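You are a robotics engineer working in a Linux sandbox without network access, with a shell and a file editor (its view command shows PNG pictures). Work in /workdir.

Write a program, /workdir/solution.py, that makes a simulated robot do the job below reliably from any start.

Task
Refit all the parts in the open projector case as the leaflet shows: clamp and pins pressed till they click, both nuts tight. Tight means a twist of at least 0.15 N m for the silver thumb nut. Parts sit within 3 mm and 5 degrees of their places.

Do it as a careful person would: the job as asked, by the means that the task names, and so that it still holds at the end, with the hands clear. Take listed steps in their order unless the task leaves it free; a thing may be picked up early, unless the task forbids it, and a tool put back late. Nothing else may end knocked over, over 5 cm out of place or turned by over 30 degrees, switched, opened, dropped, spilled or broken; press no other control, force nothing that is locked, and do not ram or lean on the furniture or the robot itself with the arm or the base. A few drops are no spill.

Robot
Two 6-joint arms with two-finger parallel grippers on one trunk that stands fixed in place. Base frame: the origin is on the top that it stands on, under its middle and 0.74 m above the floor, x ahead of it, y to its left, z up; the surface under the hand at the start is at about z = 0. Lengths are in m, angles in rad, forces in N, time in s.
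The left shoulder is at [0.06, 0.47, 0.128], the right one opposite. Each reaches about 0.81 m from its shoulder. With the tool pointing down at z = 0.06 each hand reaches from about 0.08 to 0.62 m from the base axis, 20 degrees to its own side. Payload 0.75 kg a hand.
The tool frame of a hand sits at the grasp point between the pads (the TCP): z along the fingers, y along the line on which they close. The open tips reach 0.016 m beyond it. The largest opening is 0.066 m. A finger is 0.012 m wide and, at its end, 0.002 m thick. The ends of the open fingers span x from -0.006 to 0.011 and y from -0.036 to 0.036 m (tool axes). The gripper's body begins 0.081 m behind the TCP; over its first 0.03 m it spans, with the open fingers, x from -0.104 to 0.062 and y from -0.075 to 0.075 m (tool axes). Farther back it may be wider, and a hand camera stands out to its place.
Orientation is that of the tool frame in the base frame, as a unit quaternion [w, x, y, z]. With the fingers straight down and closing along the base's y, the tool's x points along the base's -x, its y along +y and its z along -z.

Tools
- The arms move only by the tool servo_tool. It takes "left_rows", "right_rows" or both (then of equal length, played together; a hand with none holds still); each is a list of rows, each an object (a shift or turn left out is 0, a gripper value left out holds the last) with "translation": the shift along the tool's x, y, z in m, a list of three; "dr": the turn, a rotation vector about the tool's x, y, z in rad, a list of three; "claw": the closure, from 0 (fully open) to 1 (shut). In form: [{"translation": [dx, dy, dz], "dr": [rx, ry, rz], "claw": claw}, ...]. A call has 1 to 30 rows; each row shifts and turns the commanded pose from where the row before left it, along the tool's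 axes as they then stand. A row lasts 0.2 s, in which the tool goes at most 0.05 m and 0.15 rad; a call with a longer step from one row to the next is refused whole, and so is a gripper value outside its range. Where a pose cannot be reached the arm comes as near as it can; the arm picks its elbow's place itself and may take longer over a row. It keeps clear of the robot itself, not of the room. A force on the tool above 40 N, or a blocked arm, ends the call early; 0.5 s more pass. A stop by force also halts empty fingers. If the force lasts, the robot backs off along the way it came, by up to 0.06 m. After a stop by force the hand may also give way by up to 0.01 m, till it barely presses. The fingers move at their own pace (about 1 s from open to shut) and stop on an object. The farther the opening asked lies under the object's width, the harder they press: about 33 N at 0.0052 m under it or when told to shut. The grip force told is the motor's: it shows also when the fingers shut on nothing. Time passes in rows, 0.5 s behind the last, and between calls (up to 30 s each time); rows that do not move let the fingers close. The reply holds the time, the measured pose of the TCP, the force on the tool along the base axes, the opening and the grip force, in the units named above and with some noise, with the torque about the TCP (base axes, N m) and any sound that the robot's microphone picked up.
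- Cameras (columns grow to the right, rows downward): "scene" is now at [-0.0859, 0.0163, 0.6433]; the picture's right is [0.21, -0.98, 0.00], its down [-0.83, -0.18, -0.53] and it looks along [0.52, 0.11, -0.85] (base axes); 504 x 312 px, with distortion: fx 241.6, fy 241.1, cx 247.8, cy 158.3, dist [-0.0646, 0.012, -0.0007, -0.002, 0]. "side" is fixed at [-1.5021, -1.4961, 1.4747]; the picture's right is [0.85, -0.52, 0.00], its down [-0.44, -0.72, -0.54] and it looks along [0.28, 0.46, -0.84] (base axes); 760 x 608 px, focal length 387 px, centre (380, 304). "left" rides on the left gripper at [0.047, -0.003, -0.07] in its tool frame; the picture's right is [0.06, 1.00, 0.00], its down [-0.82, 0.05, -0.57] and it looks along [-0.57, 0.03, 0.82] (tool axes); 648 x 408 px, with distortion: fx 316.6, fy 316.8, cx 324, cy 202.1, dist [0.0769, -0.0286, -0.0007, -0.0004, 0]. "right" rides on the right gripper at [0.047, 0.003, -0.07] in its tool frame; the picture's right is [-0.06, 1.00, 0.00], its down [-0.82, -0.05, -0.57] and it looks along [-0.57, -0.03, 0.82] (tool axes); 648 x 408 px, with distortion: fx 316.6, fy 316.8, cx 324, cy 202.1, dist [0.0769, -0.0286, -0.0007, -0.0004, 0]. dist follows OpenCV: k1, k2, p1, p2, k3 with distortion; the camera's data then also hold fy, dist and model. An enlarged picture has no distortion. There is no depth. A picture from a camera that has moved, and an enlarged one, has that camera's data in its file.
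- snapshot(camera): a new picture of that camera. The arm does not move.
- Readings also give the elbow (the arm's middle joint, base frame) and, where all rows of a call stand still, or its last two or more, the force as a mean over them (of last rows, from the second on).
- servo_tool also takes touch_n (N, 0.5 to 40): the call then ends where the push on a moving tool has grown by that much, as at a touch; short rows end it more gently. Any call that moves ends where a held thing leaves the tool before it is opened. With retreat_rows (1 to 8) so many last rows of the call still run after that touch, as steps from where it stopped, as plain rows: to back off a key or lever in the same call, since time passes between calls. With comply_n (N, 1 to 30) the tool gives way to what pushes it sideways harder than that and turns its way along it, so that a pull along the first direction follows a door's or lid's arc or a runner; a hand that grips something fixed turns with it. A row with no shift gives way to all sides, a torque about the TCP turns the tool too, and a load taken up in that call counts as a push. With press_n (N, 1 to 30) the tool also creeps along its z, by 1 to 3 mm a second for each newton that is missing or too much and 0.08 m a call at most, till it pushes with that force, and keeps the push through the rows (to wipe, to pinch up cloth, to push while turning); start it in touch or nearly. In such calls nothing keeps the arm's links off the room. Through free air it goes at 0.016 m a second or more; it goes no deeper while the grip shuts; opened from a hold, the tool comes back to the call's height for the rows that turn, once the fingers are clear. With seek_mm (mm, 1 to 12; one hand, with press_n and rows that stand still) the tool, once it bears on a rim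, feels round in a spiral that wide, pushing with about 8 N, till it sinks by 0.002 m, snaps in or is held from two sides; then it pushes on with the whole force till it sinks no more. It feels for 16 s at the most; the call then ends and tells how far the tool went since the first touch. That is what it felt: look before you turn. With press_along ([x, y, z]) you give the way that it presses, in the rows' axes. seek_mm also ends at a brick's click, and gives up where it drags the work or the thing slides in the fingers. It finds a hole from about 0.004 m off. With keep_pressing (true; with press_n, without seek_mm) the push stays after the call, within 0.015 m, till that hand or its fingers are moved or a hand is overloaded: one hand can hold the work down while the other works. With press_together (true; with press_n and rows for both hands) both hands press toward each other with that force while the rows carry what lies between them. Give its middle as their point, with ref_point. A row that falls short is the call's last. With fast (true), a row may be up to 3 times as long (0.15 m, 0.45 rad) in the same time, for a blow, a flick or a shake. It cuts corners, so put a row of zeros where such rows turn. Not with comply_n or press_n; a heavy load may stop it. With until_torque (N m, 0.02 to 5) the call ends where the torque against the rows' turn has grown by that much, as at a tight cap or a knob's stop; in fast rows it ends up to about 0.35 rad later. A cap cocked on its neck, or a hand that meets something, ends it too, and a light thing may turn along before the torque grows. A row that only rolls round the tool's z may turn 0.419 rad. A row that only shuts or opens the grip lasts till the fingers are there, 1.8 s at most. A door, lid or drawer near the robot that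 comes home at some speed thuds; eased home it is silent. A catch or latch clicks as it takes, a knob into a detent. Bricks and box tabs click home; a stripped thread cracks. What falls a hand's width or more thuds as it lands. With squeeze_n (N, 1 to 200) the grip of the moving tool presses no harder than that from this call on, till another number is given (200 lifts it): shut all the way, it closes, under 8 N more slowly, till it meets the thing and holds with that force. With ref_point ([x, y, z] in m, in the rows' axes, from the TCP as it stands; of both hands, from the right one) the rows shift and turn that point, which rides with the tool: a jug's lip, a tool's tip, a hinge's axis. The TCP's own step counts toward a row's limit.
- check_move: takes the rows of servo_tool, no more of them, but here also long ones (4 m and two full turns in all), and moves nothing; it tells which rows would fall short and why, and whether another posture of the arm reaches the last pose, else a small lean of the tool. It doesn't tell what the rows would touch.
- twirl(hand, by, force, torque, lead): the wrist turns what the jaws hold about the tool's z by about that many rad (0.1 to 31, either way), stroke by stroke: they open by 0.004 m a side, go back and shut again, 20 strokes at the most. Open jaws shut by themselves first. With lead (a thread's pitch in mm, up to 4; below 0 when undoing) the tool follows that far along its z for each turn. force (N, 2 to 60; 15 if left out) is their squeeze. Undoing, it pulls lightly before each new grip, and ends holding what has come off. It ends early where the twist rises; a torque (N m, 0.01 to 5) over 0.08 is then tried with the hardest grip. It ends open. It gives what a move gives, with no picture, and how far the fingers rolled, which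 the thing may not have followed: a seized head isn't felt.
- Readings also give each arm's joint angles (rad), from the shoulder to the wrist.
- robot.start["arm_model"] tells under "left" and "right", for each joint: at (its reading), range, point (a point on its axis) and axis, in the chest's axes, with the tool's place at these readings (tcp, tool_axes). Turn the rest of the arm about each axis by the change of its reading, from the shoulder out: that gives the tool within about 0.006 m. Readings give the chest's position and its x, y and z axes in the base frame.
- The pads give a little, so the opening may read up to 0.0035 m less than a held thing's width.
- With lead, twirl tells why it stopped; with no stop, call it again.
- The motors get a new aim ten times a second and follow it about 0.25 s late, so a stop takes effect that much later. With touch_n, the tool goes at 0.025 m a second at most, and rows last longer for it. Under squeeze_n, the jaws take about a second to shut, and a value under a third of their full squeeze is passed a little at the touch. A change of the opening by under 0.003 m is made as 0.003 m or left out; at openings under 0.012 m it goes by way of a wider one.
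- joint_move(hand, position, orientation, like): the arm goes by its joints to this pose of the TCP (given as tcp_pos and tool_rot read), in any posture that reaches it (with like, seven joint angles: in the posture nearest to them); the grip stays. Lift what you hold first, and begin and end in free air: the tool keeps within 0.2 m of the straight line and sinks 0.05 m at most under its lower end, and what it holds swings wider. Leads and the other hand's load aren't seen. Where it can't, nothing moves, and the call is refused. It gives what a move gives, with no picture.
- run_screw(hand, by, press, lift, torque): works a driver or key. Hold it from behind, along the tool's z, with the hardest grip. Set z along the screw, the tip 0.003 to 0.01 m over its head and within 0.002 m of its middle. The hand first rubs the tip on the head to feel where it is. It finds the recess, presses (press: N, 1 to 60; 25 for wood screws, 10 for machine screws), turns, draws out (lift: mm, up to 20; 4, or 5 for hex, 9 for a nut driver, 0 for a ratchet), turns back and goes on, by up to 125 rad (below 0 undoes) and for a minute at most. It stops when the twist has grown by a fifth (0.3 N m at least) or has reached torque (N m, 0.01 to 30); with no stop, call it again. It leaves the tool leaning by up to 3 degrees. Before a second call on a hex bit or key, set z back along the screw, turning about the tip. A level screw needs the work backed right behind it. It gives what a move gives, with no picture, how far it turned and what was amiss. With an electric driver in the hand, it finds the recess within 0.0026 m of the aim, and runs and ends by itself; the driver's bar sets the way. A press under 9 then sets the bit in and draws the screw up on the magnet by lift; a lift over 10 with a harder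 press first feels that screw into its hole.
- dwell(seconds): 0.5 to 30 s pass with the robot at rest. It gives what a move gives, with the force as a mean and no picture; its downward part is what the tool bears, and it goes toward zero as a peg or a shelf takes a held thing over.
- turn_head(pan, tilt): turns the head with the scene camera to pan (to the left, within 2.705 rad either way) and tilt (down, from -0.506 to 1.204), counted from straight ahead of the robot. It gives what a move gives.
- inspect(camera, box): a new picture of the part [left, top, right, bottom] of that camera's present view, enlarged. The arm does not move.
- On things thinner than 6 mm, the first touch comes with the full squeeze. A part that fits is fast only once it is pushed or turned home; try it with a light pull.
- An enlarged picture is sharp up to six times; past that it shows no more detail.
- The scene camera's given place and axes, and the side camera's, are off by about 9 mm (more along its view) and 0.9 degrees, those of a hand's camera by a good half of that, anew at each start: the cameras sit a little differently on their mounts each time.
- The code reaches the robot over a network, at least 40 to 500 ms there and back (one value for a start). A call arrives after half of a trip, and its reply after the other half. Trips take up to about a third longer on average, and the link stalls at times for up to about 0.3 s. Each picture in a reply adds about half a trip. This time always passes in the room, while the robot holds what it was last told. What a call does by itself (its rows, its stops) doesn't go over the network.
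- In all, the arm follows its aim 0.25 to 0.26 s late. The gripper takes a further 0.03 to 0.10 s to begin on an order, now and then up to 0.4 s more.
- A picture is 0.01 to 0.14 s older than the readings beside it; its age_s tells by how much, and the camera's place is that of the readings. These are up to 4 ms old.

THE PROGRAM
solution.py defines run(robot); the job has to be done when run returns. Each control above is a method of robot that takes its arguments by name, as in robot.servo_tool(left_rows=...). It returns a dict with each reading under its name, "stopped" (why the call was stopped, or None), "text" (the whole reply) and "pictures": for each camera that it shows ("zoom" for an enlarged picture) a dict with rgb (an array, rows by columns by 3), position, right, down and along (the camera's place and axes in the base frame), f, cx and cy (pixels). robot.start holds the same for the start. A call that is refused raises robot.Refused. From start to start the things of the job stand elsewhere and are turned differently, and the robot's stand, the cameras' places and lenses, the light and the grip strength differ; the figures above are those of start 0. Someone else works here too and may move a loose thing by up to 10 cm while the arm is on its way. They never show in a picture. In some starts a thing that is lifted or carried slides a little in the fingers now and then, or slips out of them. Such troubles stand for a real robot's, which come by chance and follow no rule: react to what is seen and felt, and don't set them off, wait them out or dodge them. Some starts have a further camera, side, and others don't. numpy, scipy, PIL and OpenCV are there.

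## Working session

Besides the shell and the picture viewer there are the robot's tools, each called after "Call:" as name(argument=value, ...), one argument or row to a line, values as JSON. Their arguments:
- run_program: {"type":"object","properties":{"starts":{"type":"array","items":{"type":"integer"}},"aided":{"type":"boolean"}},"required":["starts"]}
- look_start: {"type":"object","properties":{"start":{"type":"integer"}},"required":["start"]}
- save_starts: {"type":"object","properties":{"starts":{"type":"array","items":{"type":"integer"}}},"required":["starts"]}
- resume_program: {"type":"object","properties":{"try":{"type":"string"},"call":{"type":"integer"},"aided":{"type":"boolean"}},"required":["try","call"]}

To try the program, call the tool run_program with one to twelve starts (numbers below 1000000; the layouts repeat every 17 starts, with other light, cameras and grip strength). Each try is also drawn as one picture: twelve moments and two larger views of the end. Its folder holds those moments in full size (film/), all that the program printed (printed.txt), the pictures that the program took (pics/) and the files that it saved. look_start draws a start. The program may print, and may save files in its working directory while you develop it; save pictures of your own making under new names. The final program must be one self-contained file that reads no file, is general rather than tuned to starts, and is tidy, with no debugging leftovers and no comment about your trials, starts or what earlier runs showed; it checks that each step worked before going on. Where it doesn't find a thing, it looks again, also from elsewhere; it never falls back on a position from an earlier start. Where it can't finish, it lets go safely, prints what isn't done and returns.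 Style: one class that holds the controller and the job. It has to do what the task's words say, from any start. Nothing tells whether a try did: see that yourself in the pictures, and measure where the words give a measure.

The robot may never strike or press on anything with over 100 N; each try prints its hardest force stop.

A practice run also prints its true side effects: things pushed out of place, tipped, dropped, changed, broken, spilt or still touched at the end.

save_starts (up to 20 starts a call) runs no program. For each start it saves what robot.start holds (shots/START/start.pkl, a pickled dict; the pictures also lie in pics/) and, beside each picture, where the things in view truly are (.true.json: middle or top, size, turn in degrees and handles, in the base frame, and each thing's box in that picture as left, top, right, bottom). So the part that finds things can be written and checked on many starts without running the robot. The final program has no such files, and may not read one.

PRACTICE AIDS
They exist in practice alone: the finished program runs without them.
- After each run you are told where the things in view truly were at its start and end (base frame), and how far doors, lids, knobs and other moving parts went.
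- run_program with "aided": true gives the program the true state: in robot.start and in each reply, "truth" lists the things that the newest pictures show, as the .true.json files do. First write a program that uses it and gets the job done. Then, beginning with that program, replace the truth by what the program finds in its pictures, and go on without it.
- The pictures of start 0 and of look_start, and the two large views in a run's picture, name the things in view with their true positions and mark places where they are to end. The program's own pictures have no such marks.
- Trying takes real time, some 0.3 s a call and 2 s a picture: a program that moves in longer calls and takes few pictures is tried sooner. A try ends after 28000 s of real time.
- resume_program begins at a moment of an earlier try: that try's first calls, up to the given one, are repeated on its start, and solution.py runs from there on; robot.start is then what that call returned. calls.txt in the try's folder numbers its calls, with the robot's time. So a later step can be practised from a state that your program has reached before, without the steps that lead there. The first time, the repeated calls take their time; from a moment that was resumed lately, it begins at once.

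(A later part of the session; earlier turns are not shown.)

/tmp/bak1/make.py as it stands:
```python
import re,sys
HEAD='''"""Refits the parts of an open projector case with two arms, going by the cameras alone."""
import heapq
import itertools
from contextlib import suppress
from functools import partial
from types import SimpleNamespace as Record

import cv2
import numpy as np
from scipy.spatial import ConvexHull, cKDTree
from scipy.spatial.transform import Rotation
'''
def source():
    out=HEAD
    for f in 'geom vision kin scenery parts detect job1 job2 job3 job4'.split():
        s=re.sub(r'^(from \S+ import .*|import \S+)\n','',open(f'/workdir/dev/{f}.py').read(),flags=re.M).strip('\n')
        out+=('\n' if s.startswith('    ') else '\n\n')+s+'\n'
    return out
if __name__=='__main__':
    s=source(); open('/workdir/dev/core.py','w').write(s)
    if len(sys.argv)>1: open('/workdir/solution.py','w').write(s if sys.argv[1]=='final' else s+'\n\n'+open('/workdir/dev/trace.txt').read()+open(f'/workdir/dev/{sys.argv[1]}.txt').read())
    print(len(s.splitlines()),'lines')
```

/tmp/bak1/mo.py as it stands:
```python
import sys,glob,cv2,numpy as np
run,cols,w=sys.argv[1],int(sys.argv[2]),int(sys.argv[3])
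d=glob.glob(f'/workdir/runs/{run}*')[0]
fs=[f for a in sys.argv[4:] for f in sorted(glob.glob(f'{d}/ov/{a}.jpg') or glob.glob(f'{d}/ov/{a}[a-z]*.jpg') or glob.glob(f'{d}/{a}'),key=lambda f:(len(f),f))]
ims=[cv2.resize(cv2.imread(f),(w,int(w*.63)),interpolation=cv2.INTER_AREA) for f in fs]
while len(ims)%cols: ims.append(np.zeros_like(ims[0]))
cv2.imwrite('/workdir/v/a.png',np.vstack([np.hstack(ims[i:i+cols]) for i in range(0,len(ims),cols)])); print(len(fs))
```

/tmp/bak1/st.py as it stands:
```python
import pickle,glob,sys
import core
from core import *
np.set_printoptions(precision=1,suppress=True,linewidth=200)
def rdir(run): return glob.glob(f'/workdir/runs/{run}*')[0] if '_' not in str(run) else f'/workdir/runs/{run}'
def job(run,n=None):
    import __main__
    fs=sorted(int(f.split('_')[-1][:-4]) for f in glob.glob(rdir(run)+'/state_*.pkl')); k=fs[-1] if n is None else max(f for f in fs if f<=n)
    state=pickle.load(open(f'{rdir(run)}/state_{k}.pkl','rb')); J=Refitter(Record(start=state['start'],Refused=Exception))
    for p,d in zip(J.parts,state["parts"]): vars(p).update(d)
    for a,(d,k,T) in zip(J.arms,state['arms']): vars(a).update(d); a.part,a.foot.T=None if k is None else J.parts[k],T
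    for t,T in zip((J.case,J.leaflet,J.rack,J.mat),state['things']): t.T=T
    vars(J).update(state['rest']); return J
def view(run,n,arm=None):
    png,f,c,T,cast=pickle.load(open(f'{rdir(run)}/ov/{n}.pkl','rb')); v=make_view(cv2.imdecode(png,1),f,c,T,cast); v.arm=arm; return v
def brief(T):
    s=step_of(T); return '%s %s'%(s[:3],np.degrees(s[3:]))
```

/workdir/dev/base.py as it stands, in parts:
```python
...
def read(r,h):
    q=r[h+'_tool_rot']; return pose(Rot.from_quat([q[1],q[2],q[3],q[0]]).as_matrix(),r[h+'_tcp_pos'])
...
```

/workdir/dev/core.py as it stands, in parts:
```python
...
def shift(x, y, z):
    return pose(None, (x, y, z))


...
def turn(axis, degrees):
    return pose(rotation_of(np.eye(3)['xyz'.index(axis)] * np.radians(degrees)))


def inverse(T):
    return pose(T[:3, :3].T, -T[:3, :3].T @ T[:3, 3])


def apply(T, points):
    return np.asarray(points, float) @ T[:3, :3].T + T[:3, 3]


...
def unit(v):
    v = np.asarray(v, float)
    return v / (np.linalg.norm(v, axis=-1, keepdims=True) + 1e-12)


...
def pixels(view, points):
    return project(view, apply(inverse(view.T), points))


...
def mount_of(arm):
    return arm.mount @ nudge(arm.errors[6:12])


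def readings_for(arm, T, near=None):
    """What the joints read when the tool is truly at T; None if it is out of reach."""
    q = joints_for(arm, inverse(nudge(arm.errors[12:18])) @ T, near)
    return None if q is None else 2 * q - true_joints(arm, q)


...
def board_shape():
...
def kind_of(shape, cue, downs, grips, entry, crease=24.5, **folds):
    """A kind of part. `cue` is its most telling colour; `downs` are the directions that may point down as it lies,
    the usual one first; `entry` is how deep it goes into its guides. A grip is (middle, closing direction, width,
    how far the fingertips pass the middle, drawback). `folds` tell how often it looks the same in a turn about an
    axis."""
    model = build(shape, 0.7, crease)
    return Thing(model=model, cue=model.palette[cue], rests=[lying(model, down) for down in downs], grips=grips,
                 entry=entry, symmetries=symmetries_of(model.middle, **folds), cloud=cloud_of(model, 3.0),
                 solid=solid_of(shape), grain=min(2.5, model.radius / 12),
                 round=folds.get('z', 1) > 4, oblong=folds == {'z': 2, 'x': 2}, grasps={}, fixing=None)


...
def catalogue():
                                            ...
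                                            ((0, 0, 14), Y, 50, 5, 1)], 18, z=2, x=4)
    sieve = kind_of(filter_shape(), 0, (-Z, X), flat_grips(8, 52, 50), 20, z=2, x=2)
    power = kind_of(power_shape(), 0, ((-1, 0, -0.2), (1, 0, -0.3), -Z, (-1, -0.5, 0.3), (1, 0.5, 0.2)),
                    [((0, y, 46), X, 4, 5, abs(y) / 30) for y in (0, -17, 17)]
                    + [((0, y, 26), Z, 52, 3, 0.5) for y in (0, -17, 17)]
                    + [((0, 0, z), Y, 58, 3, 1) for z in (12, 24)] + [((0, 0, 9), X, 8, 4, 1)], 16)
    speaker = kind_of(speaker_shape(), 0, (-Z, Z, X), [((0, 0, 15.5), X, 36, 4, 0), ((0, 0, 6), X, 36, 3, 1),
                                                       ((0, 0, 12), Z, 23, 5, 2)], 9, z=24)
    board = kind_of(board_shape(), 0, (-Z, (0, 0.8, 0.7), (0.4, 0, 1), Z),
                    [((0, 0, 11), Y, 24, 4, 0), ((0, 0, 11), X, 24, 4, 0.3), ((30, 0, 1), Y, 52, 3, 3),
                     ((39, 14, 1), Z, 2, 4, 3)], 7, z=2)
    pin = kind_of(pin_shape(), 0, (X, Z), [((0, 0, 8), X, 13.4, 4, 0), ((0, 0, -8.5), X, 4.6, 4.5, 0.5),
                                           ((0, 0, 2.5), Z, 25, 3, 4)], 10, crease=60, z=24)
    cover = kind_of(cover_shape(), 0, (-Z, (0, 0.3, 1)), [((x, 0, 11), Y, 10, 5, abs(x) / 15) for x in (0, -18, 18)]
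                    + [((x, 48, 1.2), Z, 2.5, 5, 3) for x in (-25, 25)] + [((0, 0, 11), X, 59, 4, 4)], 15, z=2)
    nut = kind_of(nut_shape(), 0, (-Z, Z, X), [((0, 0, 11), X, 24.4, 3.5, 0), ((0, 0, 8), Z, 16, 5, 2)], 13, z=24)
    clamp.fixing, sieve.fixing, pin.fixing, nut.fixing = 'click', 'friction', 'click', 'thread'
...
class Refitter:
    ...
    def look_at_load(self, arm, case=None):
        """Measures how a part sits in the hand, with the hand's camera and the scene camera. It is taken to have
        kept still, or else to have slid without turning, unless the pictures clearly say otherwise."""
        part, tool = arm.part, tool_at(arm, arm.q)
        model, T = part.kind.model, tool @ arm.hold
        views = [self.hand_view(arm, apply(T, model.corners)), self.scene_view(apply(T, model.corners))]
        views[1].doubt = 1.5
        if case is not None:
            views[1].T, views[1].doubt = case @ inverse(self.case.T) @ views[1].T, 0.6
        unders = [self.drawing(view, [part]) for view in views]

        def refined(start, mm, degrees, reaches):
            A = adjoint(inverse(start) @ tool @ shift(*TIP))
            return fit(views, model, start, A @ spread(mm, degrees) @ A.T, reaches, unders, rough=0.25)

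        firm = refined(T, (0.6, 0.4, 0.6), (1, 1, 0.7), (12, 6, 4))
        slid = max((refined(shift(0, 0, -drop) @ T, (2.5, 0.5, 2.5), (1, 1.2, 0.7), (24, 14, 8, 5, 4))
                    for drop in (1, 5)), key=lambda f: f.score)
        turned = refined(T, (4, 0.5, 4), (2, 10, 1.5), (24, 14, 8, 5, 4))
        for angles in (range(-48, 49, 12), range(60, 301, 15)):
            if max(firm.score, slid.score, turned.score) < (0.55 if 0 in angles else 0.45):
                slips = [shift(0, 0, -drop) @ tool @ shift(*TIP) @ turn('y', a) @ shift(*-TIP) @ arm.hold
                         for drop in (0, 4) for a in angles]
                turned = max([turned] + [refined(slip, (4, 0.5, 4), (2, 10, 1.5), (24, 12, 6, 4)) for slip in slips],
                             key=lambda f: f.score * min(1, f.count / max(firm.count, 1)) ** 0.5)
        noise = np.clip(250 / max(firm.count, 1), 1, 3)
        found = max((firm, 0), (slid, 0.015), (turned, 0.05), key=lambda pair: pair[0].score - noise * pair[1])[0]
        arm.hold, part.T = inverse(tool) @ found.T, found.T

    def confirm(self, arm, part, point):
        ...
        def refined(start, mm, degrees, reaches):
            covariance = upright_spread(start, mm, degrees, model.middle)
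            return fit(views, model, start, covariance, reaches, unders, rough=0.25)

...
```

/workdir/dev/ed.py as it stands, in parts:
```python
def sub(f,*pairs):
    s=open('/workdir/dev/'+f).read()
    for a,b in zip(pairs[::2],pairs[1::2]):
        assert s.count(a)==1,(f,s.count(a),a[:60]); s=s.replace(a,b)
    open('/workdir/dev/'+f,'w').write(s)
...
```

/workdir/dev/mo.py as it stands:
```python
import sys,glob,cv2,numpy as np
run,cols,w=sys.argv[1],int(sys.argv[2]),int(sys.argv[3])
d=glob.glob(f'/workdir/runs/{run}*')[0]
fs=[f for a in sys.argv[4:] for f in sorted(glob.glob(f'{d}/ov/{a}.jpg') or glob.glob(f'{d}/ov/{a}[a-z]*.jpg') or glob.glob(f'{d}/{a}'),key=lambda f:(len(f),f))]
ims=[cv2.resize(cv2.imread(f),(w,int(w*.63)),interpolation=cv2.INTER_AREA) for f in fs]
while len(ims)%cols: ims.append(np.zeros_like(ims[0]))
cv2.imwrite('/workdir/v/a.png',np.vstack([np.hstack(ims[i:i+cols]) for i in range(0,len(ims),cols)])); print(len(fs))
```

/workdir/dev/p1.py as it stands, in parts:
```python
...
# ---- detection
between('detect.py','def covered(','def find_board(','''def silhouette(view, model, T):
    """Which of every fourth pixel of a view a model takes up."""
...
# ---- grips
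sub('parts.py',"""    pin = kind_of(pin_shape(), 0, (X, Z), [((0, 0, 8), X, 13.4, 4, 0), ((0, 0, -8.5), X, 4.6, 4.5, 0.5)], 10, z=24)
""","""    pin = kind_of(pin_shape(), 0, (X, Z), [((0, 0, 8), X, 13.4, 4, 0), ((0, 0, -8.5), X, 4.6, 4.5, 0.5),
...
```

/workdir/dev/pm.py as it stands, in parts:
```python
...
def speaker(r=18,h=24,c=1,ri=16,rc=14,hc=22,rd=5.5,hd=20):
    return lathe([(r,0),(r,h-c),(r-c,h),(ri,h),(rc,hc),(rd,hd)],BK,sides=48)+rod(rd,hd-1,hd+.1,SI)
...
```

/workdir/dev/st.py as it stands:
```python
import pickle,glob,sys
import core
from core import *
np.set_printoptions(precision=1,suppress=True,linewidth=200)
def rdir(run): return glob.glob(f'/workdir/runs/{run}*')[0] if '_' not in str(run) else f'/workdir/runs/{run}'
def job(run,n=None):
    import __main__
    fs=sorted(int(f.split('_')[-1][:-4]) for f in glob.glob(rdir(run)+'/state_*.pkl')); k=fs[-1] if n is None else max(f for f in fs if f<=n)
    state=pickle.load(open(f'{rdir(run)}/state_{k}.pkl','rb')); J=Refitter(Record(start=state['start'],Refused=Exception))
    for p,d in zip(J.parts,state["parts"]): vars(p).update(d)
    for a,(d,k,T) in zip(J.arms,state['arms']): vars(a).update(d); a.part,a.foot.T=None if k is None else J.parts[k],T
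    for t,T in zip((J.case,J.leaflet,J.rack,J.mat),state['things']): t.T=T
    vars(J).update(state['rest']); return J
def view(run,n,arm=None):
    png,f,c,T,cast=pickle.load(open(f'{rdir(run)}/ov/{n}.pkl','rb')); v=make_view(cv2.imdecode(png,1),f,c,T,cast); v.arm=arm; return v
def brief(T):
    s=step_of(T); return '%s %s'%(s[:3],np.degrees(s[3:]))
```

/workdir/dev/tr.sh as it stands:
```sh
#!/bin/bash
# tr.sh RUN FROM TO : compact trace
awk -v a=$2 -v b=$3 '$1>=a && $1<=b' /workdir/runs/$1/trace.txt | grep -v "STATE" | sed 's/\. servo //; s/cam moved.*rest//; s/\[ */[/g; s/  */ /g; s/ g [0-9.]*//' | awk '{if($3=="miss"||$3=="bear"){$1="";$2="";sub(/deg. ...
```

```bash
cd /workdir/dev; export OMP_NUM_THREADS=1 OPENBLAS_NUM_THREADS=1; sed -n 113,135p parts.py; tail -30 detect.py; python - <<'E'
from ed import *
sub('parts.py',"grasps={}, fixing=None)","grasps={}, fixing=None, domed=False)",
"    board = kind_of(board_shape()","    speaker.domed = True\n    board = kind_of(board_shape()")
s=open('detect.py').read().rstrip('\n')
open('detect.py','w').write(s+'''


def overturned(view, T):
    """Whether a view shows a speaker to be the other way up than at T. Only its bright dome tells its faces apart."""
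    facing, levels = unit(apply(inverse(T), view.T[:3, 3]) - 11 * Z)[2], []
    for radius in (3, 10):
        ring = np.array([turn('z', a)[:3, :3] @ (radius, 0, 22.6 * (facing > 0)) for a in range(0, 360, 15)])
        u, v = np.clip(pixels(view, apply(T, ring)), 0, view.size - 1).astype(int).T
        levels.append(np.percentile(view.light[v, u].mean(1), 70))
    return abs(facing) > 0.5 and (levels[0] - levels[1] > 0.27) != (facing > 0)
''')
sub('job4.py','''        arm.hold, part.T = inverse(tool) @ found.T, found.T
''','''        if part.kind.domed and overturned(views[0], found.T):
            found = refined(found.T @ shift(0, 0, 22) @ turn('x', 180), (2.5, 0.5, 2.5), (1, 3, 0.7), (24, 14, 8, 5, 4))
        arm.hold, part.T = inverse(tool) @ found.T, found.T
''')
E
python make.py; awk 'length>120' core.py; cat > t80.py <<'E'
from st import *
for R,s,n in (('040_start3005',823,832),('040_start3005',838,841),('040_start3005',862,867),('040_start3005',879,882),('040_start3005',901,909),('034_start30',780,783),('034_start30',802,806)):
    J=job(R,s); arm=next(a for a in J.arms if a.part); part=arm.part
    v=view(R,n,arm); s2=view(R,n+1); tool=v.T@inverse(mount_of(arm)); arm.q=readings_for(arm,tool,arm.q)
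    J.hand_view=lambda *a:v; J.scene_view=lambda *a:s2; before=arm.hold; J.look_at_load(arm)
    print(R,n,'axis before',before[:3,2],'after',arm.hold[:3,2],apply(arm.hold,(0,0,11))-apply(before,(0,0,11)))
E
python t80.py; cat last.py
```

```text
    pin = kind_of(pin_shape(), 0, (X, Z), [((0, 0, 8), X, 13.4, 4, 0), ((0, 0, -8.5), X, 4.6, 4.5, 0.5),
                                           ((0, 0, 2.5), Z, 25, 3, 4)], 10, crease=60, z=24)
    cover = kind_of(cover_shape(), 0, (-Z, (0, 0.3, 1)), [((x, 0, 11), Y, 10, 5, abs(x) / 15) for x in (0, -18, 18)]
                    + [((x, 48, 1.2), Z, 2.5, 5, 3) for x in (-25, 25)] + [((0, 0, 11), X, 59, 4, 4)], 15, z=2)
    nut = kind_of(nut_shape(), 0, (-Z, Z, X), [((0, 0, 11), X, 24.4, 3.5, 0), ((0, 0, 8), Z, 16, 5, 2)], 13, z=24)
    clamp.fixing, sieve.fixing, pin.fixing, nut.fixing = 'click', 'friction', 'click', 'thread'
    parts = [('funnel', funnel, -87, 55, 0, 0), ('lamp block', lamp, -133, 55, 0, 0),
             ('blue lens', plate((44, 72, 130)), -45, 55, 0, 0), ('red glass', plate((160, 40, 29)), -21, 55, 0, 0),
             ('green panel', plate((48, 110, 52), (38, 36, 30)), 3, 55, 0, 0),
             ('yellow lens', plate((185, 138, 22)), 27, 55, 0, 0), ('lens barrel', barrel, 100, -22, 0, 0),
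             ('mirror', mirror, 100, 55, 0, 45), ('clamp', clamp, 100, -75, 0, 0), ('fan', fan, -112, -18, 0, 0),
             ('filter', sieve, -145, -18, 0, 0), ('power board', power, -5, -94, 0, 90),
             ('first speaker', speaker, -131, -85, 0, 0), ('second speaker', speaker, -78, -85, 0, 0),
             ('main board', board, -5, -46, 19.8, 0), ('first pin', pin, -41, -46, 21.6, 0),
             ('second pin', pin, 31, -46, 21.6, 0), ('cover', cover, -9, 55, 53, 0),
             ('first nut', nut, -9, 8, 55.5, 0), ('second nut', nut, -9, 102, 55.5, 0)]
    return [Thing(name=name, kind=kind, place=shift(x, y, z) @ turn('z', yaw), T=None, quality=0.0, twist=0.0,
                  done=False, pending=None) for name, kind, x, y, z, yaw in parts]
    """The best fits of a large thing that stands level on the table, turned by `facing` degrees at the most.
    The camera's height may be off by about `doubt`."""
    rests = [T for T in turned_rests(model, [shift(0, 0, height)], step=11) if angle(T, np.eye(4)) <= facing]
    tries = [search(view, model, rests, spot[None], 64, 5)[0] for spot in spots_of(view, wanted, model.palette[0], 64)]
    chosen, fits = [], []
    for _, T in sorted(tries, key=lambda t: -t[0]):
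        if len(chosen) < 12 and all(np.linalg.norm((T - other)[:3, 3]) > 60 for other in chosen):
            chosen.append(T)
    for T, flip in itertools.product(chosen, (0, 180) if facing == 180 else (0,)):
        rests = [shift(0, 0, up) @ T @ turn('z', flip + a) for a in range(-4, 5) for up in {-doubt, 0, doubt}]
        guess = search(view, model, rests, pixels(view, apply(T, [model.middle])), 20)[:1]
        fits += best_fits(view, model, guess, under, 1, (8, 8, 1 + doubt / 3), (0.8, 0.8, 1.5))
    return sorted(fits, key=lambda f: -f.quality)


def walls_in(view):
    """The table's far edges, ahead and to the left, as (outward normal, distance): walls may stand there."""
    ground, wood, walls = ground_of(view).reshape(-1, 3), colour_map(view, WOOD, 4).ravel() > 128, []
    points = thinned(ground[wood & (np.linalg.norm(ground, axis=1) < 1400)], 6)
    for heading in (0, 90):
        edges = []
        for degrees in np.arange(heading - 8, heading + 8.1, 0.5):
            normal = turn('z', degrees)[:3, 0]
            counts = np.histogram(points @ normal, np.arange(500, 1101, 3))[0]
            drop = np.convolve(counts, np.r_[-np.ones(5), np.ones(5)], 'valid')
            beyond = np.cumsum(counts[::-1])[::-1][5:len(drop) + 5]
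            k = (drop - 0.3 * beyond).argmax()
            edges.append(((drop - 0.3 * beyond)[k], normal, 515.0 + 3 * k))
        walls.append(max(edges, key=lambda edge: edge[0])[1:])
    return walls
2556 lines
040_start3005 832 axis before [-0.3  0.  -0.9] after [-0.3  0.  -1. ] [-1.5  0.2  1.9]
040_start3005 841 axis before [ 0.4 -0.   0.9] after [-0.4  0.  -0.9] [ 0.1  0.  -1.1]
040_start3005 867 axis before [ 0.  0. -1.] after [-0.  0.  1.] [-0.4  0.1  1.2]
040_start3005 882 axis before [-0.  0.  1.] after [0. 0. 1.] [ 0.1  0.2 -0.4]
040_start3005 909 axis before [ 0.4 -0.  -0.9] after [ 0.4 -0.  -0.9] [ 0.4 -0.   0.4]
034_start30 783 axis before [-0.  0.  1.] after [ 0.  0. -1.] [ 0.1  0.1 -0.7]
034_start30 806 axis before [ 0.4  0.  -0.9] after [-0.4 -0.   0.9] [-0.3  0.   0.8]
# the last close views of the case in a run
import sys,glob,json,cv2,numpy as np
out=[]
for d in sorted(glob.glob(f'/workdir/runs/{sys.argv[1]}*')):
    fs=sorted(glob.glob(d+'/pics/*_zoom.png'),key=lambda f:int(f.split('/')[-1].split('_')[0]))
    sc=[f for f in fs if json.load(open(f[:-3]+'json'))['position'][2]>0.55]
    row=[]
    for f in (sc[-1],sc[-2] if len(sys.argv)<3 else sc[-int(sys.argv[2])],fs[-1]):
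        im=cv2.imread(f); im=(255*(im/255.)**0.65).astype(np.uint8); s=min(600/im.shape[1],380/im.shape[0]); im=cv2.resize(im,None,fx=s,fy=s,interpolation=cv2.INTER_AREA)
        t=np.zeros((380,600,3),np.uint8); t[:im.shape[0],:im.shape[1]]=im; cv2.putText(t,d[-9:]+' '+f.split('/')[-1][:-9],(4,20),0,.7,(0,255,255),2); row.append(t)
    out.append(np.hstack(row))
cv2.imwrite('/workdir/v/a.png',np.vstack(out))
```

```bash
cd /workdir/dev; ./tr.sh 040_start3006 1414 1431 140 | grep -v allowed | head -30; ./tr.sh 040_start3006 1511 1527 140 | grep -v allowed | head -20;  ./tr.sh 040_start3006 1604 1619 140 | grep -v allowed | head -20; python mo.py 040_start3006 3 500 141[5-9]look 142?look 151?look 152?look 160?look 161?look
```

```text
1414  PLAN first pin ('pick_up', 'right', 'cost 8.9', 'tilt 34', 'gap', 19.6) 41s
1415  . joint l [342.7 174.6 93.6] F [0.5 -0.3 1.9] gap 30.8
1416  l 20 [292.2 431.4 301.6] F [4.6 -1.1 3.2] gap 30.8
1417  r 1 [289.3 -440.2 301.7] F [2.3 0.5 2.6] gap 19.8
1418  . joint r [289.2 -440.2 301.6] F [1.7 0.7 1.6] gap 19.8
1419  r 30 [206.6 134.4 77.3] F [-1.4 -7.9 0.3] gap 19.8
1420  r 8 [150.8 166.5 50. ] F [0.5 -5.7 1.5] gap 19.8
1421  look first pin True 0.76 [-0.1 1.5 0.5] [0.9 0.7 0.1]
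1422  r 5 [155.8 184.6 26.1] F [-1. -9.7 0.1] gap 19.8 |  miss [0.1 1.1 1.6] 
1423  look first pin True 0.75 [0.1 -0.5 -0.1] [-0.2 -0.2 0.4]
1424  r 4 [158.3 192.7 16.5] F [-1.1 -11.1 1.1] gap 19.8 |  miss [0.5 0.2 0.1] 
1425  r 3 [160.3 199. 11.5] F [-1.5 -12.2 2.5] gap 19.9 |  miss [0. -2. -1.7] 
1426  r 1 [160.1 199.8 12.1] F [0.1 -0.8 1.3] gap 11.4
1427  r 2 [160.2 199.8 11.9] F [-0.2 -0.7 1.3] gap 11.4
1428  r 1 [160.2 199.8 11.7] F [-0.7 -5.4 1.4] gap 19.5
1429  r 7 [151.3 167.5 51.7] F [0.3 10.9 -3. ] gap 19.5 |  miss [-1.1 0.3 3.7] 
1429  TROUBLE the fingers did not get the first pin
1430  l 1 [290.5 431.8 300.9] F [1.4 -0.9 1.1] gap 30.8
1431  r 1 [150.4 166.8 52.5] F [0.7 10. -2.8] gap 19.5
1431  LOOK ROUND, missing ['first pin']


1511  PLAN first pin ('pick_up', 'right', 'cost 10.3', 'tilt 45', 'gap', 19.6) 42s
1512  . joint r [289.3 -439.8 300.9] F [-0.9 -0.7 -0.6] gap 19.5
1513  r 30 [205. 130.5 69.9] F [-0.6 -6.2 0.7] Mz -0.13 gap 19.5
1514  r 8 [142. 159.5 43.4] F [-1.3 -5.6 2.3] gap 19.5
1515  look first pin True 0.78 [-0. 1.4 0.9] [0.9 -0.5 0.4]
1516  r 5 [148.9 180.2 21.4] F [-0.7 -7. 2.1] Mz -0.10 gap 19.5 |  miss [0.7 2.3 2. ] 
1517  r 1 [149.2 182.8 21.8] F [-1.2 -6. 2.3] Mz -0.10 gap 19.5 |  miss [0.2 -0.3 -0.5] 
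1518  look first pin True 0.76 [-0. 0. -0.5] [-0. -0. 0.4]
1519  r 4 [152.9 191.1 13.3] F [-0.3 -7.4 1.4] Mz 0.10 gap 19.5 |  miss [0.4 0.2 0.2] 
1520  r 3 [155. 198.1 10.6] F [-0.6 -7.8 2.7] gap 19.4 |  miss [0.4 -1.5 -2.7] 
1521  r 2 [155.3 198.8 10.5] F [-1.8 -4.3 6.6] Mz -0.14 gap 19.5 |  miss [-0.2 -2.1 -4.7] 
1522  r 1 [159.9 197.8 9.3] F [0. -2.4 7.5] Mz -0.13 gap 0.0
1523  r 2 [159.9 197.8 9.3] F [-0.9 -1.8 7.3] Mz -0.14 gap 0.0
1524  r 1 [153. 199.4 10.4] F [-0.8 2.6 -0.2] gap 19.9
1525  r 7 [140.1 161.3 43.8] F [0.5 8.9 -3.7] gap 20.0 |  miss [0.5 -1.4 2.4] 
1525  TROUBLE the fingers did not get the first pin
1526  l 1 [289.6 432.2 301.5] F [0.3 -0.2 0.1] gap 30.8
1527  r 1 [140.1 161.1 43.9] F [-0.3 8.1 -3.7] gap 20.0


1604  PLAN first pin ('pick_up', 'left', 'cost 8.9', 'tilt 45', 'gap', 28.4) 39s
1605  l 1 [289.6 432.5 301.6] F [-0.6 0.1 -1.2] gap 27.8
1606  . joint l [289.6 432.5 301.6] F [3. -0.8 1.5] gap 27.8
1607  l 18 [214.2 265.7 56.6] F [1.7 1.1 3. ] Mz -0.17 gap 27.8
1608  look first pin True 0.69 [0.1 1.4 -0.3] [-0.4 1.2 -0.2]
1609  l 6 [205.3 243.9 32.5] F [0.7 0.7 2.5] Mz -0.15 gap 27.8 |  miss [-0.6 0.3 -0.4] 
1610  look first pin True 0.68 [0. 0.1 0.3] [0. -0. 0.]
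1611  l 4 [199.8 235.1 22. ] F [0.9 1.3 1.7] Mz -0.14 gap 27.8 |  miss [0.8 0.5 -0. ] 
1612  l 3 [200.3 232.8 18.5] F [-1.2 13.6 18.6] gap 26.5 |  miss [-2.3 -2.1 -2.3] 
1613  l 3 [200.3 232.9 18.2] F [-0.2 12.1 19.5] gap 26.7 |  miss [-2.3 -2.1 -3.8] 
1614  l 1 [204.4 231.1 17.8] F [0.7 2.3 12.8] Mz 0.12 gap 11.4
1615  l 2 [204.3 231. 17.8] F [1. 2.4 12.1] Mz 0.11 gap 11.4
1616  l 7 [203.6 230.9 76.1] F [-0.9 -0.4 -3.3] Mz 0.11 gap 11.4 |  miss [-0.8 0.1 -2.2] 
1618  load 0.76 [0.7 -0.2 -0. ] [0.1 -0.2 -0.1]
1619  PLAN first pin ('fit_in', 'left', 'cost 15.8', 'tilt 44', 'gap', 20.4) 0s

6
```

View /workdir/v/a.png

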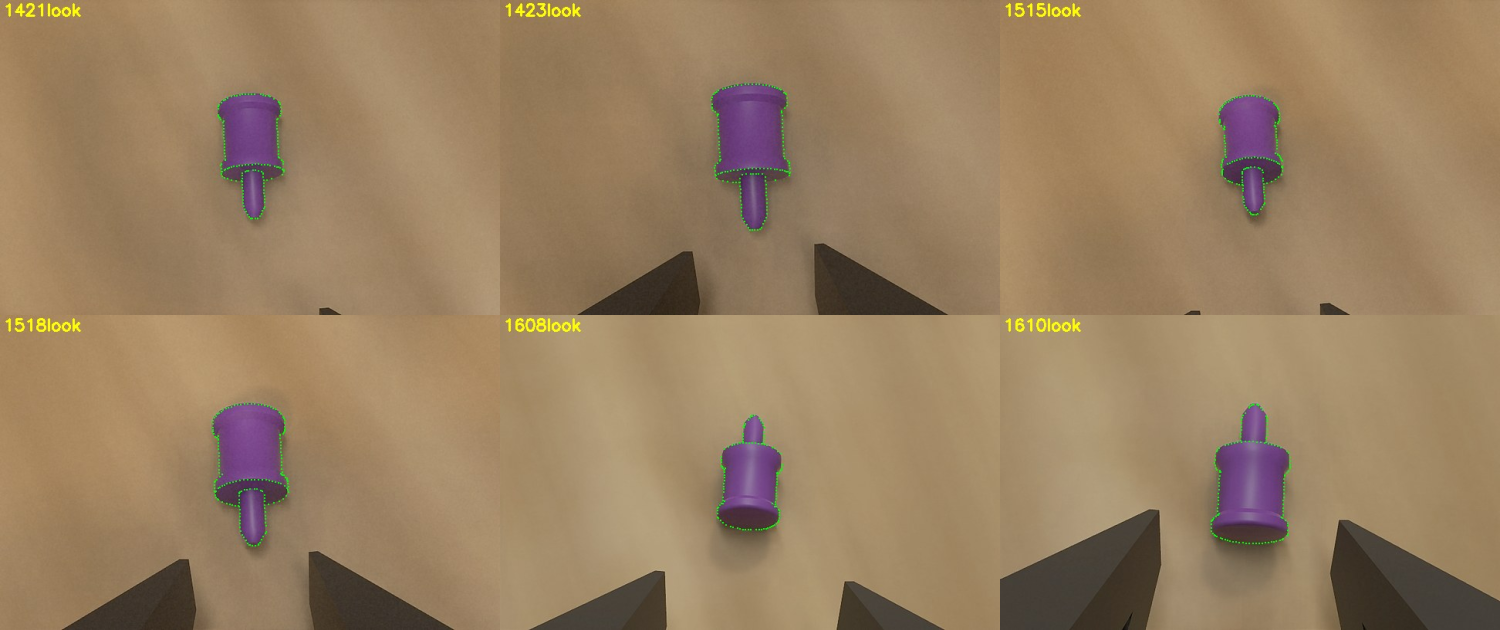

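```bash
cd /workdir/dev; export OMP_NUM_THREADS=1 OPENBLAS_NUM_THREADS=1; python make.py final; cp ../solution.py final_b.py; cd /tmp; python -c "
import importlib.util as u
s=u.spec_from_file_location('s','/workdir/solution.py'); m=u.module_from_spec(s); s.loader.exec_module(m); print(m.run)"; cd /workdir; awk 'length>120' solution.py; grep -n "open(\|pickle\|print(" solution.py; python -m pyflakes solution.py 2>&1 | head
```

```text
2556 lines
<function run at 0x7fdf3d55f240>
2539:        print(f'Trouble: {trouble}.')
2549:            print(f'Not fitted: {", ".join(undone)}.')
2552:            print(f'All parts are fitted. The clamp and the pins have clicked; the nuts bore {twists} N m.')
python3.13: No module named pyflakes
```

Call:
run_program(
  starts=[3002,3007,3008,3009,3010,3011],
)

```text
start 3002: the program ran to its end; ended at 908 s after 576 calls; force stops 0; side effects: none; picture: runs/042_start3002/film.png
truly, at the start (base frame, m): open projector case middle [0.324, 0.23, 0.038], turned -92.0 degrees; blue fresnel lens middle [0.249, 0.514, 0.034], turned -93.0 degrees; red heat glass middle [0.253, 0.601, 0.034], turned -93.0 degrees; green picture panel middle [0.247, 0.47, 0.034], turned -93.0 degrees; yellow fresnel lens middle [0.251, 0.557, 0.034], turned -93.0 degrees; orange folding mirror middle [0.334, 0.51, 0.034], turned -93.0 degrees; white air filter middle [0.339, 0.597, 0.033], turned -93.0 degrees; cooling fan middle [0.492, 0.281, 0.025], turned 48.0 degrees; brown power board middle [0.113, 0.339, 0.01], turned 27.0 degrees; finned lamp block middle [0.542, 0.569, 0.025], turned -43.0 degrees; light funnel middle [0.534, 0.482, 0.024], turned 112.0 degrees; lens barrel middle [0.273, -0.02, 0.032], turned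 154.0 degrees; optics cover middle [0.461, -0.125, 0.01], turned 19.0 degrees; green main board middle [0.382, -0.262, 0.009], turned 86.0 degrees; round speaker middle [0.529, 0.013, 0.012], turned 177.0 degrees; round speaker middle [0.505, -0.31, 0.012], turned -38.0 degrees
truly, at the end (base frame, m): open projector case middle [0.324, 0.23, 0.038], turned -92.0 degrees; blue fresnel lens middle [0.249, 0.514, 0.034], turned -93.0 degrees; red heat glass middle [0.253, 0.601, 0.034], turned -93.0 degrees; green picture panel middle [0.247, 0.47, 0.034], turned -93.0 degrees; yellow fresnel lens middle [0.251, 0.557, 0.034], turned -93.0 degrees; orange folding mirror middle [0.334, 0.51, 0.034], turned -93.0 degrees; white air filter middle [0.339, 0.597, 0.033], turned -93.0 degrees; cooling fan middle [0.492, 0.281, 0.025], turned 48.0 degrees; brown power board middle [0.113, 0.339, 0.01], turned 27.0 degrees; finned lamp block middle [0.543, 0.576, 0.025], turned -45.0 degrees; light funnel middle [0.383, 0.315, 0.032], turned -93.0 degrees; lens barrel middle [0.273, -0.02, 0.032], turned 154.0 degrees; optics cover middle [0.461, -0.125, 0.01], turned 19.0 degrees; green main board middle [0.382, -0.262, 0.009], turned 86.0 degrees; round speaker middle [0.529, 0.013, 0.012], turned 177.0 degrees; round speaker middle [0.505, -0.31, 0.012], turned -38.0 degrees
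Trouble: the left arm was stopped: stopped in row 7 (left hand): the held thing left the tool; the commanded pose is now the measured one.
Trouble: there is no way to bring the lamp block to its place.
Trouble: there is no way to bring the lamp block to its place.
Trouble: there is no way to bring the lamp block to its place.
Trouble: the lamp block is not where it was.
Trouble: the lamp block is not where it was.
Trouble: there is no way to bring the lamp block to its place.
Trouble: there is no way to bring the lamp block to its place.
Trouble: the lamp block is not where it was.
Trouble: the lamp block is not where it was.
Trouble: the fingers did not get the lamp block.
Trouble: the lamp block is not where it was.
Not fitted: lamp block, blue lens, red glass, green panel, yellow lens, lens barrel, mirror, clamp, fan, filter, power board, first speaker, second speaker, main board, first pin, second pin, cover, first nut, second nut.

start 3007: the program ran to its end; ended at 2044 s after 1386 calls; force stops 0; side effects: none; picture: runs/042_start3007/film.png
truly, at the start (base frame, m): open projector case middle [0.362, 0.178, 0.038], turned -90.0 degrees; blue fresnel lens middle [0.282, 0.438, 0.034], turned -90.0 degrees; red heat glass middle [0.281, 0.526, 0.034], turned -90.0 degrees; green picture panel middle [0.282, 0.394, 0.034], turned -90.0 degrees; yellow fresnel lens middle [0.282, 0.482, 0.034], turned -90.0 degrees; orange folding mirror middle [0.368, 0.439, 0.034], turned -90.0 degrees; white air filter middle [0.367, 0.527, 0.033], turned -90.0 degrees; cooling fan middle [0.196, 0.14, 0.025], turned 4.0 degrees; brown power board middle [0.424, 0.506, 0.014], turned 169.0 degrees; finned lamp block middle [0.509, 0.553,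 0.025], turned 161.0 degrees; light funnel middle [0.466, 0.398, 0.024], turned 28.0 degrees; lens barrel middle [0.609, -0.122, 0.024], turned 96.0 degrees; optics cover middle [0.462, -0.063, 0.01], turned -81.0 degrees; green main board middle [0.415, -0.222, 0.009], turned -45.0 degrees; round speaker middle [0.5, -0.339, 0.012], turned 175.0 degrees; round speaker middle [0.199, -0.293, 0.012], turned 131.0 degrees
truly, at the end (base frame, m): open projector case middle [0.362, 0.178, 0.038], turned -90.0 degrees; blue fresnel lens middle [0.417, 0.223, 0.034], turned -90.0 degrees; red heat glass middle [0.417, 0.199, 0.034], turned -90.0 degrees; green picture panel middle [0.417, 0.175, 0.034], turned -90.0 degrees; yellow fresnel lens middle [0.416, 0.151, 0.034], turned -90.0 degrees; orange folding mirror middle [0.416, 0.078, 0.034], turned -45.0 degrees; white air filter middle [0.343, 0.323, 0.033], turned -90.0 degrees; cooling fan middle [0.344, 0.29, 0.033], turned 90.0 degrees; brown power board middle [0.268, 0.184, 0.034], turned 180.0 degrees; finned lamp block middle [0.417, 0.312, 0.033], turned -90.0 degrees; light funnel middle [0.417, 0.265, 0.032], turned -90.0 degrees; lens barrel middle [0.29, 0.078, 0.035], turned -90.0 degrees; optics cover middle [0.418, 0.187, 0.07], turned -89.0 degrees; green main board middle [0.315, 0.183, 0.037], turned -90.0 degrees; round speaker middle [0.277, 0.256, 0.02], turned -83.0 degrees; round speaker middle [0.277, 0.309, 0.02], turned 105.0 degrees
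Trouble: the power board is not where it was.
All parts are fitted. The clamp and the pins have clicked; the nuts bore 0.26 and 0.26 N m.

start 3008: the program ran to its end; ended at 1951 s after 1375 calls; force stops 0; side effects: none; picture: runs/042_start3008/film.png
truly, at the start (base frame, m): open projector case middle [0.358, 0.263, 0.038], turned -88.0 degrees; blue fresnel lens middle [0.226, 0.527, 0.034], turned -89.0 degrees; red heat glass middle [0.225, 0.615, 0.034], turned -89.0 degrees; green picture panel middle [0.227, 0.483, 0.034], turned -89.0 degrees; yellow fresnel lens middle [0.226, 0.571, 0.034], turned -89.0 degrees; orange folding mirror middle [0.312, 0.528, 0.034], turned -89.0 degrees; white air filter middle [0.311, 0.616, 0.033], turned -89.0 degrees; cooling fan middle [0.389, 0.662, 0.025], turned 163.0 degrees; brown power board middle [0.561, 0.524, 0.01], turned 179.0 degrees; finned lamp block middle [0.408, 0.556, 0.025], turned -120.0 degrees; light funnel middle [0.439, 0.477, 0.024], turned 163.0 degrees; lens barrel middle [0.208, 0.01, 0.031], turned -95.0 degrees; optics cover middle [0.455, 0.018, 0.01], turned 105.0 degrees; green main board middle [0.397, -0.195, 0.009], turned 179.0 degrees; round speaker middle [0.52, -0.101, 0.012], turned -81.0 degrees; round speaker middle [0.517, 0.227, 0.012], turned 89.0 degrees
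truly, at the end (base frame, m): open projector case middle [0.359, 0.263, 0.038], turned -88.0 degrees; blue fresnel lens middle [0.412, 0.309, 0.034], turned -88.0 degrees; red heat glass middle [0.413, 0.286, 0.034], turned -88.0 degrees; green picture panel middle [0.413, 0.261, 0.034], turned -89.0 degrees; yellow fresnel lens middle [0.414, 0.238, 0.034], turned -88.0 degrees; orange folding mirror middle [0.416, 0.164, 0.034], turned -43.0 degrees; white air filter middle [0.336, 0.407, 0.033], turned -88.0 degrees; cooling fan middle [0.337, 0.374, 0.033], turned -89.0 degrees; brown power board middle [0.265, 0.265, 0.034], turned -178.0 degrees; finned lamp block middle [0.41, 0.398, 0.033], turned -89.0 degrees; light funnel middle [0.411, 0.352, 0.032], turned -89.0 degrees; lens barrel middle [0.29, 0.16, 0.035], turned -88.0 degrees; optics cover middle [0.414, 0.273, 0.07], turned 92.0 degrees; green main board middle [0.312, 0.266, 0.037], turned 92.0 degrees; round speaker middle [0.272, 0.338, 0.02], turned 50.0 degrees; round speaker middle [0.27, 0.392, 0.02], turned 1.0 degrees
All parts are fitted. The clamp and the pins have clicked; the nuts bore 0.26 and 0.26 N m.

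start 3009: the program ran to its end; ended at 2400 s after 1687 calls; force stops 0; side effects: none; picture: runs/042_start3009/film.png
truly, at the start (base frame, m): open projector case middle [0.368, 0.125, 0.038], turned -91.0 degrees; blue fresnel lens middle [0.211, 0.395, 0.034], turned -89.0 degrees; red heat glass middle [0.21, 0.483, 0.034], turned -89.0 degrees; green picture panel middle [0.212, 0.351, 0.034], turned -89.0 degrees; yellow fresnel lens middle [0.211, 0.439, 0.034], turned -89.0 degrees; orange folding mirror middle [0.297, 0.397, 0.034], turned -89.0 degrees; white air filter middle [0.296, 0.485, 0.033], turned -89.0 degrees; cooling fan middle [0.166, 0.225, 0.025], turned 71.0 degrees; brown power board middle [0.43, 0.424, 0.01], turned 64.0 degrees; finned lamp block middle [0.427, 0.512, 0.025], turned 147.0 degrees; light funnel middle [0.385, 0.368, 0.024], turned 173.0 degrees; lens barrel middle [0.341, -0.267, 0.027], turned -19.0 degrees; optics cover middle [0.431, -0.121, 0.01], turned -98.0 degrees; green main board middle [0.148, -0.073, 0.009], turned 121.0 degrees; round speaker middle [0.528, 0.094, 0.012], turned -126.0 degrees; round speaker middle [0.545, -0.273, 0.012], turned 105.0 degrees
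truly, at the end (base frame, m): open projector case middle [0.368, 0.125, 0.038], turned -91.0 degrees; blue fresnel lens middle [0.423, 0.169, 0.034], turned -90.0 degrees; red heat glass middle [0.423, 0.145, 0.034], turned -91.0 degrees; green picture panel middle [0.423, 0.121, 0.034], turned 89.0 degrees; yellow fresnel lens middle [0.422, 0.097, 0.034], turned -91.0 degrees; orange folding mirror middle [0.422, 0.024, 0.034], turned -45.0 degrees; white air filter middle [0.351, 0.27, 0.033], turned -91.0 degrees; cooling fan middle [0.351, 0.237, 0.033], turned 90.0 degrees; brown power board middle [0.274, 0.131, 0.034], turned 179.0 degrees; finned lamp block middle [0.424, 0.257, 0.033], turned -90.0 degrees; light funnel middle [0.424, 0.211, 0.032], turned -91.0 degrees; lens barrel middle [0.295, 0.026, 0.035], turned -91.0 degrees; optics cover middle [0.424, 0.134, 0.07], turned -91.0 degrees; green main board middle [0.322, 0.131, 0.037], turned 89.0 degrees; round speaker middle [0.283, 0.203, 0.02], turned -30.0 degrees; round speaker middle [0.284, 0.257, 0.02], turned 81.0 degrees
Trouble: the left arm was stopped: stopped in row 30 (left hand): the held thing left the tool; the commanded pose is now the measured one.
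Trouble: the lamp block does not go in.
Trouble: the lamp block is not where it was.
Trouble: the first speaker is not where it was.
All parts are fitted. The clamp and the pins have clicked; the nuts bore 0.26 and 0.26 N m.

start 3010: the program ran to its end; ended at 2511 s after 1540 calls; force stops 0; side effects: none; picture: runs/042_start3010/film.png
truly, at the start (base frame, m): open projector case middle [0.35, 0.27, 0.038], turned -90.0 degrees; blue fresnel lens middle [0.239, 0.548, 0.034], turned -102.0 degrees; red heat glass middle [0.257, 0.634, 0.034], turned -102.0 degrees; green picture panel middle [0.23, 0.505, 0.034], turned -102.0 degrees; yellow fresnel lens middle [0.248, 0.591, 0.034], turned -102.0 degrees; orange folding mirror middle [0.323, 0.531, 0.034], turned -102.0 degrees; white air filter middle [0.341, 0.617, 0.033], turned -102.0 degrees; cooling fan middle [0.06, 0.33, 0.025], turned -39.0 degrees; brown power board middle [0.559, 0.593, 0.01], turned 165.0 degrees; finned lamp block middle [0.515, 0.462, 0.025], turned 33.0 degrees; light funnel middle [0.455, 0.565, 0.024], turned 168.0 degrees; lens barrel middle [0.064, 0.147, 0.024], turned -179.0 degrees; optics cover middle [0.448, 0.006, 0.01], turned -88.0 degrees; green main board middle [0.405, -0.11, 0.009], turned -90.0 degrees; round speaker middle [0.585, -0.101, 0.012], turned 61.0 degrees; round speaker middle [0.379, -0.21, 0.012], turned -20.0 degrees
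truly, at the end (base frame, m): open projector case middle [0.35, 0.27, 0.038], turned -90.0 degrees; blue fresnel lens middle [0.405, 0.315, 0.034], turned -90.0 degrees; red heat glass middle [0.405, 0.291, 0.034], turned -90.0 degrees; green picture panel middle [0.405, 0.267, 0.034], turned -90.0 degrees; yellow fresnel lens middle [0.405, 0.243, 0.034], turned -90.0 degrees; orange folding mirror middle [0.405, 0.17, 0.034], turned -45.0 degrees; white air filter middle [0.332, 0.415, 0.033], turned -90.0 degrees; cooling fan middle [0.332, 0.382, 0.033], turned 90.0 degrees; brown power board middle [0.256, 0.275, 0.034], turned -180.0 degrees; finned lamp block middle [0.405, 0.403, 0.033], turned -91.0 degrees; light funnel middle [0.405, 0.358, 0.032], turned -90.0 degrees; lens barrel middle [0.278, 0.17, 0.035], turned -90.0 degrees; optics cover middle [0.405, 0.28, 0.07], turned 90.0 degrees; green main board middle [0.304, 0.275, 0.037], turned 90.0 degrees; round speaker middle [0.265, 0.347, 0.02], turned -93.0 degrees; round speaker middle [0.265, 0.401, 0.02], turned -123.0 degrees
Trouble: the left arm was stopped: stopped in row 14 (left hand): the held thing left the tool; the commanded pose is now the measured one.
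All parts are fitted. The clamp and the pins have clicked; the nuts bore 0.25 and 0.26 N m.

start 3011: the program ran to its end; ended at 2476 s after 1491 calls; force stops 0; side effects: none; picture: runs/042_start3011/film.png
truly, at the start (base frame, m): open projector case middle [0.411, 0.267, 0.038], turned 83.0 degrees; blue fresnel lens middle [0.223, 0.533, 0.034], turned -93.0 degrees; red heat glass middle [0.228, 0.621, 0.034], turned -93.0 degrees; green picture panel middle [0.221, 0.489, 0.034], turned -93.0 degrees; yellow fresnel lens middle [0.226, 0.577, 0.034], turned -93.0 degrees; orange folding mirror middle [0.309, 0.529, 0.034], turned -93.0 degrees; white air filter middle [0.314, 0.617, 0.033], turned -93.0 degrees; cooling fan middle [0.184, 0.347, 0.025], turned -179.0 degrees; brown power board middle [0.095, 0.614, 0.01], turned 77.0 degrees; finned lamp block middle [0.55, 0.581, 0.025], turned 79.0 degrees; light funnel middle [0.492, 0.492, 0.024], turned 134.0 degrees; lens barrel middle [0.423, 0.043, 0.024], turned -87.0 degrees; optics cover middle [0.151, 0.19, 0.01], turned 80.0 degrees; green main board middle [0.425, -0.202, 0.009], turned 110.0 degrees; round speaker middle [0.654, -0.032, 0.012], turned -156.0 degrees; round speaker middle [0.455, -0.106, 0.012], turned -80.0 degrees
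truly, at the end (base frame, m): open projector case middle [0.41, 0.268, 0.038], turned 83.0 degrees; blue fresnel lens middle [0.35, 0.229, 0.034], turned -97.0 degrees; red heat glass middle [0.353, 0.253, 0.034], turned -97.0 degrees; green picture panel middle [0.355, 0.277, 0.034], turned -97.0 degrees; yellow fresnel lens middle [0.358, 0.301, 0.034], turned -97.0 degrees; orange folding mirror middle [0.368, 0.373, 0.034], turned 128.0 degrees; white air filter middle [0.41, 0.122, 0.033], turned -97.0 degrees; cooling fan middle [0.414, 0.154, 0.033], turned -97.0 degrees; brown power board middle [0.503, 0.251, 0.034], turned -7.0 degrees; finned lamp block middle [0.34, 0.142, 0.033], turned 83.0 degrees; light funnel middle [0.345, 0.188, 0.032], turned 83.0 degrees; lens barrel middle [0.493, 0.359, 0.035], turned 83.0 degrees; optics cover middle [0.356, 0.266, 0.07], turned 83.0 degrees; green main board middle [0.455, 0.257, 0.037], turned 83.0 degrees; round speaker middle [0.485, 0.179, 0.02], turned 69.0 degrees; round speaker middle [0.479, 0.127, 0.02], turned 26.0 degrees
Trouble: the right arm cannot go on in a line.
Trouble: the right arm cannot go on in a line.
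All parts are fitted. The clamp and the pins have clicked; the nuts bore 0.26 and 0.27 N m.
```

```bash
cd /workdir/runs; for d in 042*; do echo $d $(stat -c %y $d/printed.txt | cut -c12-19); done; cd ../dev; cat replay.py; cat pm2.py; grep -c . ../runs/042_start3002/calls.txt; ls ../runs/042_start3002/pics | wc -l; cat ends/036.txt | head -2
```

```text
042_start3002 07:48:02
042_start3007 08:14:19
042_start3008 08:14:20
042_start3009 08:21:50
042_start3010 08:25:12
042_start3011 08:25:19
# replays the first survey of a run from its pictures
from st import *
import json,time
def pic(d,n):
    p=json.load(open(f'{d}/pics/{n:03d}_zoom.json')); p['rgb']=cv2.imread(f'{d}/pics/{n:03d}_zoom.png')[:,:,::-1].copy(); return p
def numbers(d): return sorted(int(f.split('/')[-1].split('_')[0]) for f in glob.glob(d+'/pics/*_zoom.png'))
def wholes(d):
    ns=numbers(d); S=set(ns); return [n for n in ns if n-1 not in S and all(n+k in S for k in range(17))]
def replay(run,start):
    d=rdir(run); st=pickle.load(open(f'/workdir/shots/{start}/start.pkl','rb'))
    J=Refitter(Record(start=st,Refused=Exception))
    for arm in J.arms: arm.q=J.home(arm) if hasattr(J,'home') else arm.q
    return J,d
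def whole(J,d,n):
    ps=[pic(d,n+k) for k in range(17)]
    v=make_view(*mosaic(ps[0],ps[1:]),camera_of(ps[0]) if J.scene is None else J.scene); J.casts['scene']=v.cast; return v
def show(J,v,name='a',box=None,extra=()):
    im=(255*(v.rgb/255.)**.7).astype(np.uint8)
    for m,T,c in [(p.kind.model,p.T,(0,255,0)) for p in J.parts if p.T is not None]+[(t.model,t.T,(255,0,255)) for t in J.fixtures]+list(extra):
        for u in outline(v,m,T,None,4).uv: x,y=np.round(u).astype(int); im[y:y+2,x:x+2]=c
    if box: im=cv2.resize(im[box[1]:box[3],box[0]:box[2]],None,fx=2,fy=2)
    cv2.imwrite(f'/workdir/v/{name}.png',im[:,:,::-1])
from replay import *
d=rdir(sys.argv[1]); a,b=int(sys.argv[2]),int(sys.argv[3]); W=set(n+k for n in wholes(d) for k in range(17))
ns=[n for n in numbers(d) if a<=n<=b and n not in W]; ts=[]
for n in ns:
    p=pic(d,n); im=(255*(p['rgb'][:,:,::-1]/255.)**.65).astype(np.uint8); im=cv2.resize(im,(480,302),interpolation=cv2.INTER_AREA)
    cv2.putText(im,'%d %s'%(n,np.round(np.array(p['position'])*1000)),(4,18),0,.55,(0,255,255),2); ts.append(im)
ts+=[ts[0]*0]*(-len(ts)%4)
cv2.imwrite('/workdir/v/a.png',np.vstack([np.hstack(ts[i:i+4]) for i in range(0,len(ts),4)]))
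576
546
2006 case 0.367 0.126 -90; blue 0.422 0.171 0.034 -90; red 0.422 0.147 0.034 -90; green 0.422 0.123 0.034 89; yellow 0.422 0.099 0.034 -90; mirror 0.421 0.026 0.034 -45; filter 0.349 0.271 0.033 -90; fan 0.349 0.238 0.033 90; power 0.273 0.132 0.034 -180; lamp 0.422 0.259 0.033 -90; funnel 0.422 0.213 0.032 -90; barrel 0.295 0.027 0.035 -90; cover 0.422 0.136 0.07 -90; main 0.321 0.131 0.037 90; sp 0.283 0.204 0.02 0; sp 0.283 0.257 0.02 0
2007 case 0.347 0.272 -89; blue 0.401 0.317 0.034 -89; red 0.403 0.293 0.034 -89; green 0.402 0.269 0.034 -89; yellow 0.403 0.245 0.034 -89; mirror 0.403 0.172 0.034 -44; filter 0.328 0.417 0.033 -89; fan 0.328 0.383 0.033 91; power 0.253 0.276 0.034 -179; lamp 0.401 0.405 0.033 -89; funnel 0.402 0.36 0.032 -90; barrel 0.277 0.171 0.035 -89; cover 0.402 0.281 0.07 91; main 0.302 0.276 0.037 91; sp 0.262 0.349 0.02 0; sp 0.262 0.402 0.02 0
```

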